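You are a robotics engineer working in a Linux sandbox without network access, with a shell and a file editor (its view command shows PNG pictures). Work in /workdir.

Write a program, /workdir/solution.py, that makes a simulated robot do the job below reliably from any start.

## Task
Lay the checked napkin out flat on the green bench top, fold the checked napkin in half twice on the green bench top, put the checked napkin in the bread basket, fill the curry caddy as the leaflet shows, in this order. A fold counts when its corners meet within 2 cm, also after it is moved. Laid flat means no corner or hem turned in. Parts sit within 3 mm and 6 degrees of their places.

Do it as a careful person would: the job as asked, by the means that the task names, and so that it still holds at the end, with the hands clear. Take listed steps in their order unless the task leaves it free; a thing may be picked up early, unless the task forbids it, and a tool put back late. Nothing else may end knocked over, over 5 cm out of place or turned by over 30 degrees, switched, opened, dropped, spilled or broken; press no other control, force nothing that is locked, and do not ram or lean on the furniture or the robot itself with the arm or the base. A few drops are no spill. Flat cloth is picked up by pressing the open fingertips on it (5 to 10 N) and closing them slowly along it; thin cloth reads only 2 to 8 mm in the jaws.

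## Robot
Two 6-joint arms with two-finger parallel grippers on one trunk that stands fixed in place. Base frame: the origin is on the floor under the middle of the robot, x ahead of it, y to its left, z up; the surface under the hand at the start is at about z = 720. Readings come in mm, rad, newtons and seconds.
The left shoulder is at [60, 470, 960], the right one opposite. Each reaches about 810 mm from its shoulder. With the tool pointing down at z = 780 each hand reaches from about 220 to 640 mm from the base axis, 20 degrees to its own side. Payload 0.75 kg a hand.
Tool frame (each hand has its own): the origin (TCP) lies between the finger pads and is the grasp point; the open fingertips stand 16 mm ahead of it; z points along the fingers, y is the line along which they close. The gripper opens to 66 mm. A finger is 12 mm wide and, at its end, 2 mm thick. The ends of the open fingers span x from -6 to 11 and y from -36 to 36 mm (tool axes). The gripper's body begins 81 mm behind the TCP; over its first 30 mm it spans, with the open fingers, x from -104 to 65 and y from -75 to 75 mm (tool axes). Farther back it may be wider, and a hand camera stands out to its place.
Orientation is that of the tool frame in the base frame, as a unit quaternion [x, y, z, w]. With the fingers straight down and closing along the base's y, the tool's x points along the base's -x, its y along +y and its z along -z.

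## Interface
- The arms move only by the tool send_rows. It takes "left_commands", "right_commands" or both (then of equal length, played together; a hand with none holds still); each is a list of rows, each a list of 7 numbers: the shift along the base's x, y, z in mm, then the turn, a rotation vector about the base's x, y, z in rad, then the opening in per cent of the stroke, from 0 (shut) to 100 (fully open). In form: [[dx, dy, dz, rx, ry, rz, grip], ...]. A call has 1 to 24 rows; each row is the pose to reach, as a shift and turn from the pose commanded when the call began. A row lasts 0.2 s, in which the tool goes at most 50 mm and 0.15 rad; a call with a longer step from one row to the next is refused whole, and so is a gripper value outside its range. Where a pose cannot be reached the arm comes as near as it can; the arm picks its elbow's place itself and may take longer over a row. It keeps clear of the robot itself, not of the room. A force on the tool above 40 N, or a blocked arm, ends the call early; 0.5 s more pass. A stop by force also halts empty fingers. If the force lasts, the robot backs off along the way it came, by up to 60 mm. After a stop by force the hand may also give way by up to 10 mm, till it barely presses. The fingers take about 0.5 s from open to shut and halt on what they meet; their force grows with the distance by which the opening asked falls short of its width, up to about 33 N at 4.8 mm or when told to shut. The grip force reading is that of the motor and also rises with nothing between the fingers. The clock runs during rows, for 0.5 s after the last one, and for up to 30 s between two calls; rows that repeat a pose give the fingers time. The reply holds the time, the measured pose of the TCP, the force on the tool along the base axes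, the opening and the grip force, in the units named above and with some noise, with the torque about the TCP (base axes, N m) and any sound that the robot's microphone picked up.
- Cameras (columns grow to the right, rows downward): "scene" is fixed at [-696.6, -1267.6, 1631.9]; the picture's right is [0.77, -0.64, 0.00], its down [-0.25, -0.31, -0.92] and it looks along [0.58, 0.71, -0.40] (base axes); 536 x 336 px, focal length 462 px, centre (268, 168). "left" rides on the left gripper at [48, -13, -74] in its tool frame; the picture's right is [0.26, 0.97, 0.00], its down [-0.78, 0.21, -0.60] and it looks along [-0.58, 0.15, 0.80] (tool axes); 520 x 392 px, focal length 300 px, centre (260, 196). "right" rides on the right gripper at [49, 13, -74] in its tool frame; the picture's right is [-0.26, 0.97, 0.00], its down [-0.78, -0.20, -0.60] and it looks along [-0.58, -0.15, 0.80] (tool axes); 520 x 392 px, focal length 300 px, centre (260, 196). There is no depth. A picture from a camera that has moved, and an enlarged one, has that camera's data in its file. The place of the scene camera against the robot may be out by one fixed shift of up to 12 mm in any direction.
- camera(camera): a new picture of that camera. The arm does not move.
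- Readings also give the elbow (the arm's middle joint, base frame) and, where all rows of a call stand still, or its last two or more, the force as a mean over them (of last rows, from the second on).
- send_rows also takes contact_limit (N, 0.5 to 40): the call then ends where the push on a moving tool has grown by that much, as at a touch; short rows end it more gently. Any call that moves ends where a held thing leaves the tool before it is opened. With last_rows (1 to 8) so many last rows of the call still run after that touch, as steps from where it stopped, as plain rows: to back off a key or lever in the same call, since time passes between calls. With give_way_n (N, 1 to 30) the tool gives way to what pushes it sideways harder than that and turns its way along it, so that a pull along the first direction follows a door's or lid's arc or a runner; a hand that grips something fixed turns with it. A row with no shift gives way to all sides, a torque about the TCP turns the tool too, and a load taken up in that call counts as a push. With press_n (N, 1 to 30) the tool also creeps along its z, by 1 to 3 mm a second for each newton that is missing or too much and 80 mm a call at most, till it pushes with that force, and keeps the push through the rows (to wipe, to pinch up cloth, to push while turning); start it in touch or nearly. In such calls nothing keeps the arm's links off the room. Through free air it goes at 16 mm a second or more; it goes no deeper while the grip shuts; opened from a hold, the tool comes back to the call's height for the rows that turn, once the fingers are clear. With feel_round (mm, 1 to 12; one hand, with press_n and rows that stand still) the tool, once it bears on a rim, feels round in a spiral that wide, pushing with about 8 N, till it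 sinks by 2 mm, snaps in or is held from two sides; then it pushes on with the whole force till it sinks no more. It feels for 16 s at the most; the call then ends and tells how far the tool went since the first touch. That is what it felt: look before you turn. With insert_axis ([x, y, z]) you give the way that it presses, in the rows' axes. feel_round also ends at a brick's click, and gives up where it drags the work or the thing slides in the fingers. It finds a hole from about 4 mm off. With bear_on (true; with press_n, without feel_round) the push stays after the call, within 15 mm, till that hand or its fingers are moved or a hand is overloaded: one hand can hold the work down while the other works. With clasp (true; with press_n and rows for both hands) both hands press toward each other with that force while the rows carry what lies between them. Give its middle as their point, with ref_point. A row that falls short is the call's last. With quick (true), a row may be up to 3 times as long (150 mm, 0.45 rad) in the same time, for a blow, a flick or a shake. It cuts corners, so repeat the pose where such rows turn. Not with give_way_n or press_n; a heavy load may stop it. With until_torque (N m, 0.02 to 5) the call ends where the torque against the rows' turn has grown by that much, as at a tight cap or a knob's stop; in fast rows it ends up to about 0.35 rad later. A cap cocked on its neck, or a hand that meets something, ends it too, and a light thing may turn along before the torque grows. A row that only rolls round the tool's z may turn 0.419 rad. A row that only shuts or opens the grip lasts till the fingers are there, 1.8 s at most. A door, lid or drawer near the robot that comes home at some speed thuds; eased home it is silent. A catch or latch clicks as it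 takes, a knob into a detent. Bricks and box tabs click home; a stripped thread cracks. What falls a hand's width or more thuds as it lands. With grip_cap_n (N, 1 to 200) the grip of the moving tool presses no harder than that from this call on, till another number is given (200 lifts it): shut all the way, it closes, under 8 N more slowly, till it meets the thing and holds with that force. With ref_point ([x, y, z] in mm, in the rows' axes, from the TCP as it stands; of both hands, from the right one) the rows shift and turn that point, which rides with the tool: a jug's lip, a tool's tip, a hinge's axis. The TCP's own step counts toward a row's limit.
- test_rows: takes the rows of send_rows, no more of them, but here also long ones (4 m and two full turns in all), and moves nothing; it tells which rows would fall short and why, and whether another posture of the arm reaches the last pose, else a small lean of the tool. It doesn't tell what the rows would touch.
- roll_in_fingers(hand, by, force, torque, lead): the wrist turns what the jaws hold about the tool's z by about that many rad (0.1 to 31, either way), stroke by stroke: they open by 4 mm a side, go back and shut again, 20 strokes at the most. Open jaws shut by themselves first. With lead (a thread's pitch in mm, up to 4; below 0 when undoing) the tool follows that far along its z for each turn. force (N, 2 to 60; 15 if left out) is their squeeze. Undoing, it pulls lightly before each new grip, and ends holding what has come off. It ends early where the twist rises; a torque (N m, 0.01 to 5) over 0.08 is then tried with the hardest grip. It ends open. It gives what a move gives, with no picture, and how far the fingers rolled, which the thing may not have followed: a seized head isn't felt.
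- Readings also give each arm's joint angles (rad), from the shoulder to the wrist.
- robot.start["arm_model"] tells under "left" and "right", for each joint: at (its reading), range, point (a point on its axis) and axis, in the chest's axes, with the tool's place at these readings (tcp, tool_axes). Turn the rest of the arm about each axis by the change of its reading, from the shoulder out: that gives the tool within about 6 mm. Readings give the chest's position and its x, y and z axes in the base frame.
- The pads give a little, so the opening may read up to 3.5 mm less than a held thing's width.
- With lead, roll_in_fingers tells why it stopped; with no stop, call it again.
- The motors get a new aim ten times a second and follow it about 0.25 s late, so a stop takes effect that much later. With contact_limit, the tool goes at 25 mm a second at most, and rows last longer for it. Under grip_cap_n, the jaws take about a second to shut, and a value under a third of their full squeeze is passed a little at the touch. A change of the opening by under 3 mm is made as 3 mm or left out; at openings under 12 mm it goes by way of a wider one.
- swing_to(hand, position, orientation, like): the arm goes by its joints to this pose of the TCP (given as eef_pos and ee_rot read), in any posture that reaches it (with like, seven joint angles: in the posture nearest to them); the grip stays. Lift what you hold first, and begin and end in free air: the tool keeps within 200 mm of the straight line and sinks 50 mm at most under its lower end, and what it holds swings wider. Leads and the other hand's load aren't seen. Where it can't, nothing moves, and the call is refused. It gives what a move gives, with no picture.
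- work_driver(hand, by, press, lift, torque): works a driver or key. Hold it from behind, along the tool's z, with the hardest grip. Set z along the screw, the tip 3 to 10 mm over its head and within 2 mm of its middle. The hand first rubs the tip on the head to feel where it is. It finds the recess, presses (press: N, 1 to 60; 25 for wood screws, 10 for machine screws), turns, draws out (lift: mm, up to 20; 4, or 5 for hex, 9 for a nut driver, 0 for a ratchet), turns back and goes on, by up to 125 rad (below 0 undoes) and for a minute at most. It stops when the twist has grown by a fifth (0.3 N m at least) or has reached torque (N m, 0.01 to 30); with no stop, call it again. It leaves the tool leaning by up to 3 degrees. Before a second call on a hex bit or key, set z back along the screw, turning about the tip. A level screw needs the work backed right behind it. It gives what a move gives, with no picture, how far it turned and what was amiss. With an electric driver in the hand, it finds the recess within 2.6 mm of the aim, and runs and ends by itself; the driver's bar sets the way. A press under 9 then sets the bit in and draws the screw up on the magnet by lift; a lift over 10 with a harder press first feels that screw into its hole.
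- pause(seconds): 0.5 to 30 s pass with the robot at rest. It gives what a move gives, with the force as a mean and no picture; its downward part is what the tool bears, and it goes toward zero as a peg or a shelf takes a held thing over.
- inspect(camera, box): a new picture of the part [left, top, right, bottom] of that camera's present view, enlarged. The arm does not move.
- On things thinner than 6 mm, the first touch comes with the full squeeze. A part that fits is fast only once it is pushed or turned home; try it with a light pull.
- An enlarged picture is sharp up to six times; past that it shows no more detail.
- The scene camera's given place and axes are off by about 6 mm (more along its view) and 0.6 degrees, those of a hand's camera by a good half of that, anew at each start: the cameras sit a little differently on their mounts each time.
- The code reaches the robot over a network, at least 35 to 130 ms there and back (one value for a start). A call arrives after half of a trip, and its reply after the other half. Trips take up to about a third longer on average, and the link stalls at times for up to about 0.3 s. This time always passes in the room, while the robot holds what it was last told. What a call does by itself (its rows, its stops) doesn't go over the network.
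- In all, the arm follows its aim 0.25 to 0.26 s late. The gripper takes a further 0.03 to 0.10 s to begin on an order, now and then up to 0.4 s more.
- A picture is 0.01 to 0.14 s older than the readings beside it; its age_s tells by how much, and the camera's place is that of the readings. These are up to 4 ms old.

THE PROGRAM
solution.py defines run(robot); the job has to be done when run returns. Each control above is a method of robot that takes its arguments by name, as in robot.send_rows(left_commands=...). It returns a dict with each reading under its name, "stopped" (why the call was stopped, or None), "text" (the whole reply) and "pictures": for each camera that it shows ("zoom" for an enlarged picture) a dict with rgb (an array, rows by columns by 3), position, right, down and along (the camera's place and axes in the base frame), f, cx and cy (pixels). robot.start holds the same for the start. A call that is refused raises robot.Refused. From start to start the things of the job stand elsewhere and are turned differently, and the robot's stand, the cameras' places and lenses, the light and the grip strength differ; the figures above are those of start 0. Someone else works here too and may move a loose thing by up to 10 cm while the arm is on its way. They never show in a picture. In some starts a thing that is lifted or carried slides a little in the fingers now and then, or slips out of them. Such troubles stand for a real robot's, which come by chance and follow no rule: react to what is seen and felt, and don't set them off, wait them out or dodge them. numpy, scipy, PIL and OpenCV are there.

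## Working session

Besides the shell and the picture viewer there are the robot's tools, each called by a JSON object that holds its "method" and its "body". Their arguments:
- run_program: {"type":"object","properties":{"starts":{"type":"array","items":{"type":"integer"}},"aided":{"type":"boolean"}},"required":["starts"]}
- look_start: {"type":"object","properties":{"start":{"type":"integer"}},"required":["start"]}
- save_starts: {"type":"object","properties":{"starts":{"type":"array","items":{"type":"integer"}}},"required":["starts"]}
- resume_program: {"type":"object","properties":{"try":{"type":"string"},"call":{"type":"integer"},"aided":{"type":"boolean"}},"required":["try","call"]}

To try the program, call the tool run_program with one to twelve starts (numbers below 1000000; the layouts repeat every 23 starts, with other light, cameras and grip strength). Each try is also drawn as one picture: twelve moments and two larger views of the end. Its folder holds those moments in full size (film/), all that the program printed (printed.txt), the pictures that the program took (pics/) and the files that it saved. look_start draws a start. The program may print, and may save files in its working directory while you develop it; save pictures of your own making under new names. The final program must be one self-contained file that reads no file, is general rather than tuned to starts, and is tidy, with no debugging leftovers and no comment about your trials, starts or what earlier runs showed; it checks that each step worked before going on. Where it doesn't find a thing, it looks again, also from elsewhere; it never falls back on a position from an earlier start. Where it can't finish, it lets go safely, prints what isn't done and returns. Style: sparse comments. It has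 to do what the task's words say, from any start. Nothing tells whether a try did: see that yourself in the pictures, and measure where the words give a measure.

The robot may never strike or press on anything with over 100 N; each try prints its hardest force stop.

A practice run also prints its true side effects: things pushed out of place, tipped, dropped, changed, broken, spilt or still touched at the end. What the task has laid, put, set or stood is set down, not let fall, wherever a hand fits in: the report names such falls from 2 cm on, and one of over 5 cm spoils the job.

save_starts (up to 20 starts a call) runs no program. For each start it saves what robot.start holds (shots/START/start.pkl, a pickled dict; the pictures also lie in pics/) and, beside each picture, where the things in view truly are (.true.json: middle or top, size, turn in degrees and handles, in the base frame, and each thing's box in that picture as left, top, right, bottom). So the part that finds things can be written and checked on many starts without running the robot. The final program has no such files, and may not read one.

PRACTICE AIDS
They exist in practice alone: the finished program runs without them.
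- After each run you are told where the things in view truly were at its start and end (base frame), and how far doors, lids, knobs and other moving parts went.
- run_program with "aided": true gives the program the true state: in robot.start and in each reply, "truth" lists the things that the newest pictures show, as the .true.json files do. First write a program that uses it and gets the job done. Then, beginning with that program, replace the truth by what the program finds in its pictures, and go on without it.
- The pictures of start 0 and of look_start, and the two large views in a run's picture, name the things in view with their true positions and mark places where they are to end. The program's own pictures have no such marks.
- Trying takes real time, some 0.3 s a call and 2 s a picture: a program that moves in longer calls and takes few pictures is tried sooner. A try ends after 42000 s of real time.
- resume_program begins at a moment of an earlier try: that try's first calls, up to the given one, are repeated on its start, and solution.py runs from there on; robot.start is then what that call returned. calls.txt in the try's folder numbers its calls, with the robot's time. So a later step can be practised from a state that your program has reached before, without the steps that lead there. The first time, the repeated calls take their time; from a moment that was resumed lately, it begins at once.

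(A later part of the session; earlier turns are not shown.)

```bash
cd /workdir; ls; wc -l src/*.py; cat build.sh; cat src/h_napkin.py
```

```text
__pycache__
build.sh
cal006.pkl
exp
pics
runs
shots
solution.py
src
src_024
src_030
src_032
src_034
src_040
src_042
src_044
start0
tools
view
  133 src/a_geom.py
  370 src/b_view.py
  241 src/c_rig.py
  148 src/core0.py
  121 src/d_bench.py
  165 src/e_cloth.py
  224 src/f_parts.py
   75 src/g_basket.py
  523 src/h_napkin.py
   45 src/z_main.py
 2045 total
#!/bin/bash
# build.sh [exp file]: no argument = final program
cd /workdir
if [ -z "$1" ]; then cat src/[a-z]_*.py > solution.py; else cat src/[a-z]_*.py exp/trace.py exp/$1.py > solution.py; fi
python3 -m py_compile solution.py && wc -l solution.py


# ---------------------------------------------------------------- holding the napkin

WIDE, NARROW = 288.0, 110.0
LEANS = sorted(np.arange(-0.3, 0.56, 0.05), key=abs)
# a row each: how far the press is taken back, the rise and the opening
PINCHING = ((0, 0, 49), (0, 0, 38), (0, 0, 27), (0.6, 0, 27), (1, 4, 27), (1, 6, 27))
SCOOP_TILT = -0.72
# a row each: how far the lower finger is past the edge, its height and the opening
SCOOPING = ((6, 1.5, 46), (1, 1.5, 40), (-4, 1.5, 33), (-9, 1.5, 26), (-13, 1.5, 20), (-16, 1.5, 14), (-16, 1.5, 14), (-18, 5, 0), (-18, 5, 0))
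# a row each: how far the hands are short of their goal, their height and their tilt
SPREAD_FLING = ((55, 337, 0), (123, 304, -0.2), (242, 289, -0.4), (242, 349, -0.4), (181, 284, -0.3), (198, 150, -0.1),
                (75, 114, 0.25), (65, 62, 0.4))
SPREAD_LANDING = ((28, 34, 0.6), (40, 12, 0.54), (0, 6, 0))
FOLD_FLING = ((31, 189, -0.15), (158, 173, -0.3), (151, 186, -0.3), (139, 58, -0.25), (71, 88, -0.25), (60, 56, -0.25))
FOLD_LANDING = ((45, 44, -0.3), (20, 26, -0.35), (0, 12, -0.4))


class Slipped(Exception):
    """The cloth is not in the jaws of the hold given."""


def handy(h, tip, r, spare=0.0):
    """Whether a pose is in reach without turning the wrist over, with the hand's body off the bench."""
    return (can_reach(h, tip, r, spare) and abs(joints_at(h, tip, r)[3]) < 1.6
            and hand_balls(h, tip, r)[:9, 2].min() > BENCH + 42)


class Hold:
    """One hand or both, set to pinch at their spots (xy, facing) and from then on moved as one.

    The jaws close along `facing`. Tilt swings the tips that way, lean swings them toward the other hand,
    and a hand that is `turned` has its camera on the inner side."""

    def __init__(self, rig, spots, turned=()):
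        self.rig, self.spots, self.turned = rig, spots, turned
        self.hands = list(spots)
        self.floor = {h: 0.0 for h in spots}
        self.leans = self.leans_for(spots)
        first, last = spots[self.hands[0]], spots[self.hands[-1]]
        self.middle, self.facing, self.gap = between(first[0], last[0]) if len(spots) == 2 else (*first, 0.0)

    def pose(self, h, xy, facing, height, lean, tilt=0.0):
        inward = SIDE[h] * math.pi / 2
        r = rz(facing) @ ry(-tilt) @ tool(inward + math.pi * (h in self.turned), lean, inward)
        return above(xy, height + self.floor[h] + 7 * abs(math.sin(lean))), r

    def leans_for(self, *places):
        """The least leans at which the hands reach their spots at all these places and stay clear of each other."""
        def fits(h, lean):
            return all(handy(h, *self.pose(h, *spots[h], z, lean), 0.05) for spots in places for z in (0, 70))

        leans = {h: next((a for a in LEANS if fits(h, a)), None) for h in self.hands}
        if None in leans.values():
            return None
        while len(leans) == 2 and hands_apart(*[self.pose(h, *places[0][h], 0, leans[h]) for h in HANDS]) < 20:
            free = [h for h in HANDS if leans[h] < 0.53 - 0.1 * (h in self.turned) and fits(h, leans[h] + 0.05)]
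            if not free:
                return None
            leans[min(free, key=leans.get)] += 0.05
        return leans

    def poses(self, middle, height, facing=0.0, tilt=0.0):
        """The hands' poses at a stop, tilted or leant otherwise where they would not reach it."""
        changes = sorted(itertools.product(np.arange(-0.9, 0.81, 0.05), np.arange(0, 0.6, 0.1)),
                         key=lambda c: abs(c[0] - tilt) + 2 * c[1])
        spots, out = side_by_side(middle, facing, self.gap), {}
        for h, lean in self.leans.items():
            poses = (self.pose(h, *spots[h], height, lean + more, a) for a, more in [(tilt, 0)] + changes)
            out[h] = next((p for p in poses if handy(h, *p, 0.03)), self.pose(h, *spots[h], height, lean))
        return out

    def holding(self):
        return [h for h in self.hands if self.rig.opening(h) > 0.7]

    def check(self):
        if self.holding() != self.hands:
            raise Slipped(self)

    def carry(self, *stops, **options):
        """Goes through stops of (middle, height, facing, tilt)."""
        poses = [self.poses(*stop) for stop in stops]
        self.middle, _, self.facing = (*stops[-1], 0.0)[:3]
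        self.rig.move({h: [p[h] for p in poses] for h in self.hands}, **options)
        self.check()

    def span(self):
        return norm(self.rig.pose("left")[0] - self.rig.pose("right")[0])

    def stretch(self, stop, most):
        """Draws the hands apart till the cloth between them is taut."""
        self.gap += 8
        self.carry(stop)
        if self.span() > self.gap - 6 and self.gap < most:
            self.gap = most
            self.carry(stop, step=5, contact_limit=5)
        self.gap = self.span()

    def touch_down(self, force, cloth=None, opening=PINCH):
        """Presses the fingertips on their spots; on a smooth cloth they aim by its checks."""
        rig, spots = self.rig, dict(self.spots)
        if not self.leans:
            raise Failed("the napkin is out of reach")

        def at(h, height, apart=0.0):
            xy, facing = spots[h]
            return (*self.pose(h, xy + unit(xy - self.middle) * apart, facing, height, self.leans[h]), opening)

        ready = {h: at(h, 110, 45) if can_reach(h, *at(h, 110, 45)[:2]) else at(h, 90) for h in spots}
        ready.update({h: HOME[h] for h in HANDS if h not in spots})
        if not rig.swing(ready):
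            rig.home()
            rig.swing(ready)
        rig.move({h: [at(h, 60), at(h, 35)] for h in spots})
        if cloth:
            spots = {h: (xy + cloth.weave_shift(rig.look(h), xy, facing), facing) for h, (xy, facing) in spots.items()}
            rig.move({h: [at(h, 26)] for h in spots})
        rig.move({h: [at(h, z) for z in (17, 8, 4)] for h in spots})
        rig.press(self.hands, force)
        for h in spots:
            self.floor[h] = np.clip(rig.pose(h)[0][2] - at(h, 2)[0][2], -7, 7)

    def level(self):
        """Rocks the pressed hands till both fingertips of each bear."""
        rig = self.rig
        axes = {h: vec(*perp(heading(facing)), 0) for h, (_, facing) in self.spots.items()}
        ways = {h: np.sign(rig.moment(h) @ axes[h]) for h in axes}
        for _ in range(7):
            ways = {h: way for h, way in ways.items() if way * rig.moment(h) @ axes[h] > 0.12}
            if not ways:
                break
            rig.nudge({h: np.r_[0, 0, 0, 0.0045 * way * axes[h]] for h, way in ways.items()})

    def pinch(self, cloth=None, force=12, rise=6.0):
        """Draws up a ridge between the fingertips. They shut on it off the bench, so that no more cloth is crushed in."""
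        rig = self.rig
        self.touch_down(force, cloth)
        self.level()
        goal = {h: rig.pose(h)[0][2] + rise for h in self.hands}
        rig.ease(self.hands, PINCHING, grip_cap_n=200)
        for _ in range(3):
            low = {h: z - rig.pose(h)[0][2] for h, z in goal.items()}
            if max(low.values()) > 0.8:
                rig.nudge({h: vec(0, 0, up, 0, 0, 0) for h, up in low.items() if up > 0.8})
        rig.set_grip({h: 0 for h in self.hands}, 2)
        self.check()

    def scoop(self):
        """Takes a folded edge from beyond it: one finger slides under the fold as the other comes down on it."""
        (h, (edge, facing)), = self.spots.items()
        self.leans = {h: 0.0}

        def at(past, height, opening):
            xy = edge + heading(facing) * (past - opening / 2 * math.cos(SCOOP_TILT))
            return (*self.pose(h, xy, facing, height - opening / 2 * math.sin(SCOOP_TILT), self.leans[h], SCOOP_TILT), opening)

        self.rig.swing({h: at(40, 100, 46), "left": HOME["left"]})
        self.rig.move({h: [at(25, 35, 46), at(16, 12, 46), at(12, 3, 46)]}, step=25)
        self.rig.move({h: [at(*row) for row in SCOOPING]}, grip_cap_n=200)
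        self.check()

    def fling(self, end, facing, way, path, landing):
        """Swings the hanging cloth out and comes down while it trails, so that its free end cannot fold under."""
        stops = [(end - way * heading(facing) * d, z, facing, way * tilt) for d, z, tilt in path + landing]
        self.carry(stops[0], step=24)
        self.rig.robot.pause(seconds=1.5)
        poses = [self.poses(*stop) for stop in stops[1:len(path)]]
        self.rig.follow({h: [(*p[h], 0) for p in poses] for h in self.hands}, quick=True)
        self.check()
        self.carry(*stops[len(path):], step=19)

    def stroke(self, way):
        """Opens the pressed fingers so that the one behind stays where it is and the other smooths the cloth."""
        steps = ((7, 14), (14.5, 26), (22, 38), (30, 50), (36, 56), (42, 56))
        self.rig.send({h: [[*(way * d * heading(self.facing)), 0, 0, 0, 0, w * 100 / STROKE] for d, w in steps] for h in self.hands})
        self.rig.lift(self.hands, 100)

    def iron(self, way):
        """Lays the pinched ridge out again."""
        self.rig.press(self.hands, 10)
        self.stroke(way)

    def topple(self):
        """Opens the jaws a little and tips the ridge over ahead as they leave."""
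        self.rig.set_grip({h: 22 for h in self.hands})
        away = self.poses(self.middle + 12 * heading(self.facing), 36, self.facing, -0.3), self.poses(self.middle, 105, self.facing)
        self.rig.move({h: [p[h] for p in away] for h in self.hands}, step=22)

    def slide(self, middle, facing):
        """Presses two fingertips or two shut hands on the cloth and draws it to a new place."""
        stops = [side_by_side(self.middle + (middle - self.middle) * t, self.facing + (facing - self.facing) * t,
                              self.gap * (1 + 0.025 * t)) for t in np.linspace(0.1, 1, 10)]
        self.leans = self.leans_for(self.spots, stops[-1])
        opening = 0 if self.gap else PINCH
        self.touch_down(9, opening=opening)
        self.rig.send({h: [[*(s[h][0] - self.spots[h][0]), 0, 0, 0, s[h][1] - self.facing, opening * 100 / STROKE] for s in stops]
                       for h in self.hands})
        self.rig.lift(self.hands, 100)


# ---------------------------------------------------------------- the napkin's part of the job

PATIENCE = 1800.0
# a stop each: how far the hand is past the basket's middle, its height and its tilt
STOWING = ((-150, 48, -0.55), (-90, 48, -0.55), (20, 42, -0.5), (86, 38, -0.25), (70, 16, -0.2))


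class Napkin:
    def __init__(self, rig, bench, parts, basket):
        self.rig, self.bench, self.parts, self.basket = rig, bench, parts, basket
        self.work = bench.work
        self.chance = np.random.default_rng(0)
        self.steps_done = 0
        self.laid_toward, self.widest, self.stalled = 0, 0.0, 0
        self.smoothed, self.may_smooth = 0, True
        self.fold_facing = QUARTER_PLACE[2]

    def look(self):
        """Sees the napkin from above, from more than one place if a finger hides part of it."""
        rig, bench = self.rig, self.bench
        rig.rise(HANDS, 100)
        rig.part()
        views, cloth = [], None
        for shift in ((0, 0), (0, 200), (0, -150), (-120, 0)):
            aim = self.work + shift if cloth is None or not cloth.found else cloth.middle + 0.6 * (cloth.hidden - cloth.middle)
            aim = np.clip(aim, self.work - (120, 200), self.work + (120, 220))
            goals = {"left": viewpoint("left", aim, 560, (1.6, 1.3), 0.85), "right": HOME["right"]}
            if not rig.swing(goals):
                rig.swing(goals, quick=False)
            whole = rig.look("left")
            bench.note(whole)
            views += [rig.look("left", [70, 65, 410, 321]), whole]
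            cloth = Cloth(views, bench)
            if cloth.found and cloth.hidden is None:
                break
        if not cloth.found:
            raise Failed("the napkin was not found")
        bench.cloth = cloth
        return cloth

    def drop(self):
        """Lowers whatever cloth the hands still hold and lets it go."""
        rig = self.rig
        holding = [h for h in HANDS if rig.grip[h] < 10 and rig.opening(h) > 0.7]
        if holding:
            rig.move({h: [(above(p, 12 if box_distance(p[:2], self.bench.basket, BASKET / 2) > 30 else 42), r)]
                      for h in holding for p, r in [rig.pose(h)]}, step=30)
        rig.set_grip({h: max(rig.grip[h], 45) for h in HANDS})

    def has_room(self, hold):
        """Whether the hands reach their spots and stay off the walls, the leaflet and the basket's rim."""
        bench = self.bench
        return bool(hold.leans) and all(
            bench.headroom(h, *hold.pose(h, xy, facing, 0, hold.leans[h])) > 8
            and abs(box_distance(xy + np.outer((-36, 0, 36), heading(facing)), bench.basket, BASKET_WALL)).min() > 18
            for h, (xy, facing) in hold.spots.items())

    def one_hand(self, spots, facings):
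        """A hold for one hand at the first of these spots where there is room."""
        for xy, facing in zip(spots[:60], facings):
            for h in sorted(HANDS, key=lambda h: norm(shoulder(h)[:2] - xy)):
                hold = Hold(self.rig, {h: (xy, wrap(facing, math.pi))})
                if self.has_room(hold):
                    return hold
        return None

    def middle_hold(self, cloth, toward):
        deep = np.minimum(cloth.depth, 50)[cloth.mask] - 0.1 * np.linalg.norm(cloth.points - toward, axis=1)
        hold = self.one_hand(cloth.points[np.argsort(-deep)[::25]], itertools.cycle((0, 0.7, -0.7)))
        if not hold:
            raise Failed("the napkin is out of reach")
        return hold

    # ------------------------------------------------------------ making room

    def in_the_way(self, cloth):
        parts = self.bench.parts
        return [k for k in LOOSE if k in parts and (self.bench.to_work(parts[k]) < 65 or cloth.distance(parts[k]) < 45)]

    def pull(self, cloth, goal):
        """Draws the napkin along the bench by its middle."""
        hold = self.middle_hold(cloth, goal)
        hold.pinch()
        self.rig.lift(hold.hands, 25)
        hold.carry((hold.middle + goal - cloth.middle, 35, hold.facing), step=25)
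        self.drop()

    def make_room(self, cloth):
        """Clears the work place of pots and lids, first drawing the napkin off any that it touches or hides."""
        parts = self.bench.parts
        for turn in range(5):
            missing = [k for k in LOOSE if k not in parts]
            touching = [parts[k] for k in LOOSE if k in parts and cloth.distance(parts[k]) < 33]
            if (missing or touching) and turn < 2:
                away = unit(cloth.middle - np.mean(touching, 0)) if touching else vec(0.4, -0.9)
                self.pull(cloth, np.clip(cloth.middle + 90 * away, self.work - 60, self.work + 60))
            elif self.in_the_way(cloth):
                self.rig.home(["right"])
                for key in self.in_the_way(cloth):
                    self.parts.move_aside(key)
            else:
                break
            cloth = self.look()
        return cloth

    # ------------------------------------------------------------ laying it flat

    def hem_hold(self, cloth, whim, widest):
        """A hold to lift the napkin by, far apart on one hem with little cloth outside it, and that hem's side."""
        edge, inward, flat, hem = cloth.holds()
        spot = edge + HEM_INSET * inward
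        i, j = [k.ravel() for k in np.indices((len(edge),) * 2)]
        line = spot[i] - spot[j]
        gap = np.linalg.norm(line, axis=1)
        keep = (gap > 115) & (gap < widest) & (line[:, 1] > -0.4 * gap)
        i, j, gap, ahead = i[keep], j[keep], gap[keep], line[keep, ::-1] * vec(1, -1) / gap[keep, None]
        square = [(inward[k] * ahead).sum(1) for k in (i, j)]
        keep = (square[0] * square[1] > 0) & (np.minimum(abs(square[0]), abs(square[1])) > 0.45)
        i, j, gap, ahead, out = i[keep], j[keep], gap[keep], ahead[keep], -np.sign(square[0][keep])
        points = cloth.points[::1 + len(cloth.points) // 250]
        outside = ((points @ ahead.T - (spot[i] * ahead).sum(1)) * out > HEM_INSET + 6).mean(0)
        worth = (0.3 + hem + 0.2 * flat) * np.exp(whim * np.cos(np.arctan2(*inward.T) + self.chance.uniform(0, 7)))
        score = gap ** 1.5 * np.sqrt(worth[i] * worth[j] * abs(square[0] * square[1])[keep]) * (1 - 3 * outside)
        # the edge that hung lowest is the likeliest to be a true hem
        score *= 1 - 0.7 * (ahead[:, 0] * out * self.laid_toward > 0.7)
        failed = set()
        for k in np.argsort(-score):
            spots = {h: (spot[n], angle(-inward[n] * out[k])) for h, n in zip(HANDS, (i[k], j[k]))}
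            tried = [("left", i[k], out[k]), ("right", j[k], out[k]), (i[k] // 3, j[k] // 3)]
            if score[k] < 0 or len(failed) > 400:
                break
            if failed.intersection(tried):
                continue
            alone = [t for t in tried[:2] if not self.has_room(Hold(self.rig, {t[0]: spots[t[0]]}))]
            hold = None if alone else Hold(self.rig, spots)
            if hold and self.has_room(hold):
                return hold, out[k]
            failed.update(alone or tried[2:])
        return None

    def end_hold(self, cloth):
        """A hold for one hand at a part of the napkin that stands out, and that part's side."""
        edge, inward, _, hem = cloth.holds()
        order = np.argsort(-np.linalg.norm(edge - cloth.middle, axis=1) - 40 * hem - self.chance.uniform(0, 40, len(edge)))
        hold = self.one_hand((edge + HEM_INSET * inward)[order], np.arctan2(*inward[order].T[::-1]))
        hold = hold or self.middle_hold(cloth, self.work)
        return hold, math.copysign(1, (hold.middle - cloth.middle) @ heading(hold.facing))

    def laying_place(self, hold, way):
        """Where the hands end when they draw the napkin ahead (way 1) or toward the robot, and where it first hangs."""
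        x = max(self.work[0] + 96, 500) if way > 0 else self.work[0] - 90
        y = self.work[1] if len(hold.hands) == 2 else -80 * SIDE[hold.hands[0]]
        return vec(x, y), vec(np.clip(x, 330, 420), y)

    def hang(self, hold, way):
        place = self.laying_place(hold, way)[1]
        hold.carry(*[(hold.middle + (place - hold.middle) * t, z, hold.facing * (1 - t))
                     for t, z in ((0.12, 85), (0.35, 150), (0.7, 240), (0.9, 300), (1, 335))], step=36)
        if len(hold.hands) == 2:
            hold.stretch((place, 335), 330)

    def lay(self, hold, way):
        end, place = self.laying_place(hold, way)
        hold.leans = hold.leans_for(side_by_side(end + vec(42, 0) if way > 0 else place, 0.0, hold.gap)) or hold.leans
        hold.fling(end, 0.0, way, SPREAD_FLING, SPREAD_LANDING)
        hold.iron(way)
        self.laid_toward = way

    def unfold(self, cloth):
        """Spreads the napkin once more; the longer that has not helped, the more the hold is varied."""
        self.stalled = 0 if cloth.area > self.widest + 0.05 else self.stalled + 1
        self.widest = max(self.widest, cloth.area)
        doubled = self.widest < 0.65
        if cloth.area < self.widest - 0.25:
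            self.widest, self.stalled = cloth.area, 0
        widest = self.chance.uniform(140, 220) if doubled and self.stalled == 2 else 330
        plan = None if doubled and self.stalled > 3 else self.hem_hold(cloth, min(0.15 * self.stalled, 0.5), widest)
        if not plan:
            plan, self.widest = self.end_hold(cloth), 0.0
        hold, way = plan
        hold.pinch(cloth if cloth.area > 0.85 else None)
        self.rig.lift(hold.hands, 25)
        self.hang(hold, way)
        # a corner that smoothing does not bring out is turned under, so the napkin is turned over
        self.lay(hold, -way if self.smoothed > 2 else way)
        self.smoothed, self.may_smooth = self.smoothed * (self.smoothed < 3), True

    def smooth_corner(self, cloth):
        """Strokes out the corner that is most turned in, if the rest lies well, and tells whether it did."""
        corners = cloth.corners()
        gaps = cloth.distance(corners)
        out = unit(corners[gaps.argmax()] - corners.mean(0))
        hold = self.one_hand([corners[gaps.argmax()] - out * (gaps.max() + 52)], [angle(out)])
        if not (hold and self.may_smooth and cloth.area > 0.94 and cloth.lengths()[1] > NAPKIN - 10 and 10 < gaps.max() < 45):
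            return False
        hold.touch_down(10, opening=0)
        hold.stroke(math.copysign(1, out @ heading(hold.facing)))
        self.smoothed, self.may_smooth = (self.smoothed + 1) * (gaps.max() > 17), False
        return True

    def save(self, hold):
        """After a slip, lays out what still hangs from one hand rather than letting it sink in a heap."""
        rig = self.rig
        for h in hold.holding():
            tip = rig.pose(h)[0]
            if tip[2] > BENCH + 140 and not hold.turned:
                other = HANDS[1 - HANDS.index(h)]
                rig.part()
                rig.swing({other: HOME[other]}, quick=False)
                hold.hands, hold.leans = [h], {h: hold.leans[h]}
                hold.middle, hold.gap = rig.pose(h)[0][:2], 0.0
                with contextlib.suppress(Slipped):
                    hold.carry((hold.middle, 335, hold.facing))
                    self.lay(hold, -1)
        self.drop()

    # ------------------------------------------------------------ folding and stowing

    def take_midline(self, hold, cloth, force):
        """Pinches the line to fold along; a ridge that is not on it is laid out again."""
        hold.pinch(cloth, force)
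        if self.on_midline(hold, cloth):
            self.rig.lift(hold.hands, 25)
            return True
        self.rig.move({h: [hold.pose(h, *hold.spots[h], 4, hold.leans[h])] for h in hold.hands})
        hold.iron(0)
        return False

    def on_midline(self, hold, cloth):
        return max(self.rig.opening(h) for h in HANDS) < 7

    def first_fold(self, cloth):
        """Lifts the middle line, so that the halves hang together, and lays them down with their fold ahead."""
        hold = Hold(self.rig, cloth.midline(wrap(cloth.turn(), math.pi / 2), WIDE))
        start, facing = hold.middle, hold.facing
        if not self.take_midline(hold, cloth, 12):
            return
        hold.carry((start, 110, facing), (start, 190, facing), step=30)
        hold.stretch((start, 190, facing), WIDE + 12)
        hold.fling(vec(500, self.work[1]), 0.0, 1, FOLD_FLING, FOLD_LANDING)
        hold.topple()

    def second_fold(self, cloth):
        """Folds it across in the same way, toward the basket, after sliding it to where both hands can work."""
        across = wrap(cloth.turn() + math.pi / 2, math.pi)
        hold = Hold(self.rig, cloth.midline(across - math.pi / 2, NARROW), ["left"])
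        start, facing = hold.middle, hold.facing
        if not hold.leans or max(hold.leans.values()) > 0.42:
            Hold(self.rig, side_by_side(start, across, 230)).slide(HALF_PLACE[:2], HALF_PLACE[2])
            return
        if not self.take_midline(hold, cloth, 14):
            return
        end, turn = QUARTER_PLACE[:2], QUARTER_PLACE[2]
        self.fold_facing = turn
        hold.carry((start, 110, facing), (start, 180, facing), step=24)
        hold.carry(*[(start + (end - start) * t, 190, facing + (turn - facing) * t) for t in (0.25, 0.5, 0.75)], step=24, turn=0.09)
        hold.fling(end, turn, 1, FOLD_FLING, FOLD_LANDING)
        hold.topple()

    def slide_folded(self, start, goal, turn):
        Hold(self.rig, {"left": (start, -turn / 2)}).slide(goal, turn / 2)

    def stow(self, cloth):
        """Slides the folded napkin square before the basket, takes it by its second fold and draws it over the rim."""
        self.basket.stand(cloth, self.bench.right_end + 185, -265)
        centre, turn = self.bench.basket[:2], wrap(self.bench.basket[2], math.pi / 2) - math.pi / 2
        self.fold_facing += wrap(cloth.turn() - self.fold_facing, math.pi / 2)
        start, facing, ahead = cloth.corners().mean(0), self.fold_facing, heading(turn)
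        before = centre - ahead * max(345, 50 - centre[1])
        if abs(turn - facing) > 0.15 or norm(start - before) > 22:
            self.slide_folded(start, before, turn - facing)
            self.fold_facing = turn
            return False
        hold = Hold(self.rig, {"right": (start + cloth.reach(start, heading(facing)) * heading(facing), facing)})
        hold.scoop()
        hold.carry((hold.middle + 15 * ahead, 30, turn, -0.6), *[(centre + d * ahead, z, turn, tilt) for d, z, tilt in STOWING], step=16)
        hold.topple()
        return True

    def is_stowed(self):
        basket = self.basket.find()
        cloth = Cloth([self.rig.look("right")], self.bench, height=9.0)
        return (cloth.found and cloth.is_folded(NAPKIN / 2)
                and box_distance(cloth.outline, basket, BASKET / 2).max() < 3)

    def next_step(self):
        """Looks how the napkin lies and goes on from there; a spoilt fold is laid out flat again."""
        cloth = self.look()
        if not self.steps_done and (not self.laid_toward or self.in_the_way(cloth)):
            self.basket.make_room(cloth)
            cloth = self.make_room(cloth)
        if self.smooth_corner(cloth):
            self.steps_done = 0
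        elif cloth.is_flat():
            self.steps_done, self.widest = 1, 0.0
            self.first_fold(cloth)
        elif self.steps_done and cloth.is_folded(NAPKIN):
            self.steps_done = 2
            self.second_fold(cloth)
        elif self.steps_done > 1 and cloth.is_folded(NAPKIN / 2):
            self.steps_done = 3
            self.steps_done += self.stow(cloth) and self.is_stowed()
        else:
            self.steps_done = 0
            self.unfold(cloth)

    def put_away(self):
        troubles = 0
        while self.steps_done < 4:
            if self.rig.time() > PATIENCE + 100 * self.steps_done:
                raise Failed("the napkin would not lie as it should")
            try:
                self.next_step()
            except Slipped as slip:
                self.save(*slip.args)
            except (Failed, self.rig.robot.Refused):
                troubles += 1
                if troubles > 4:
                    raise
                self.rig.let_go()
                self.steps_done = 0
        self.bench.cloth = None
```

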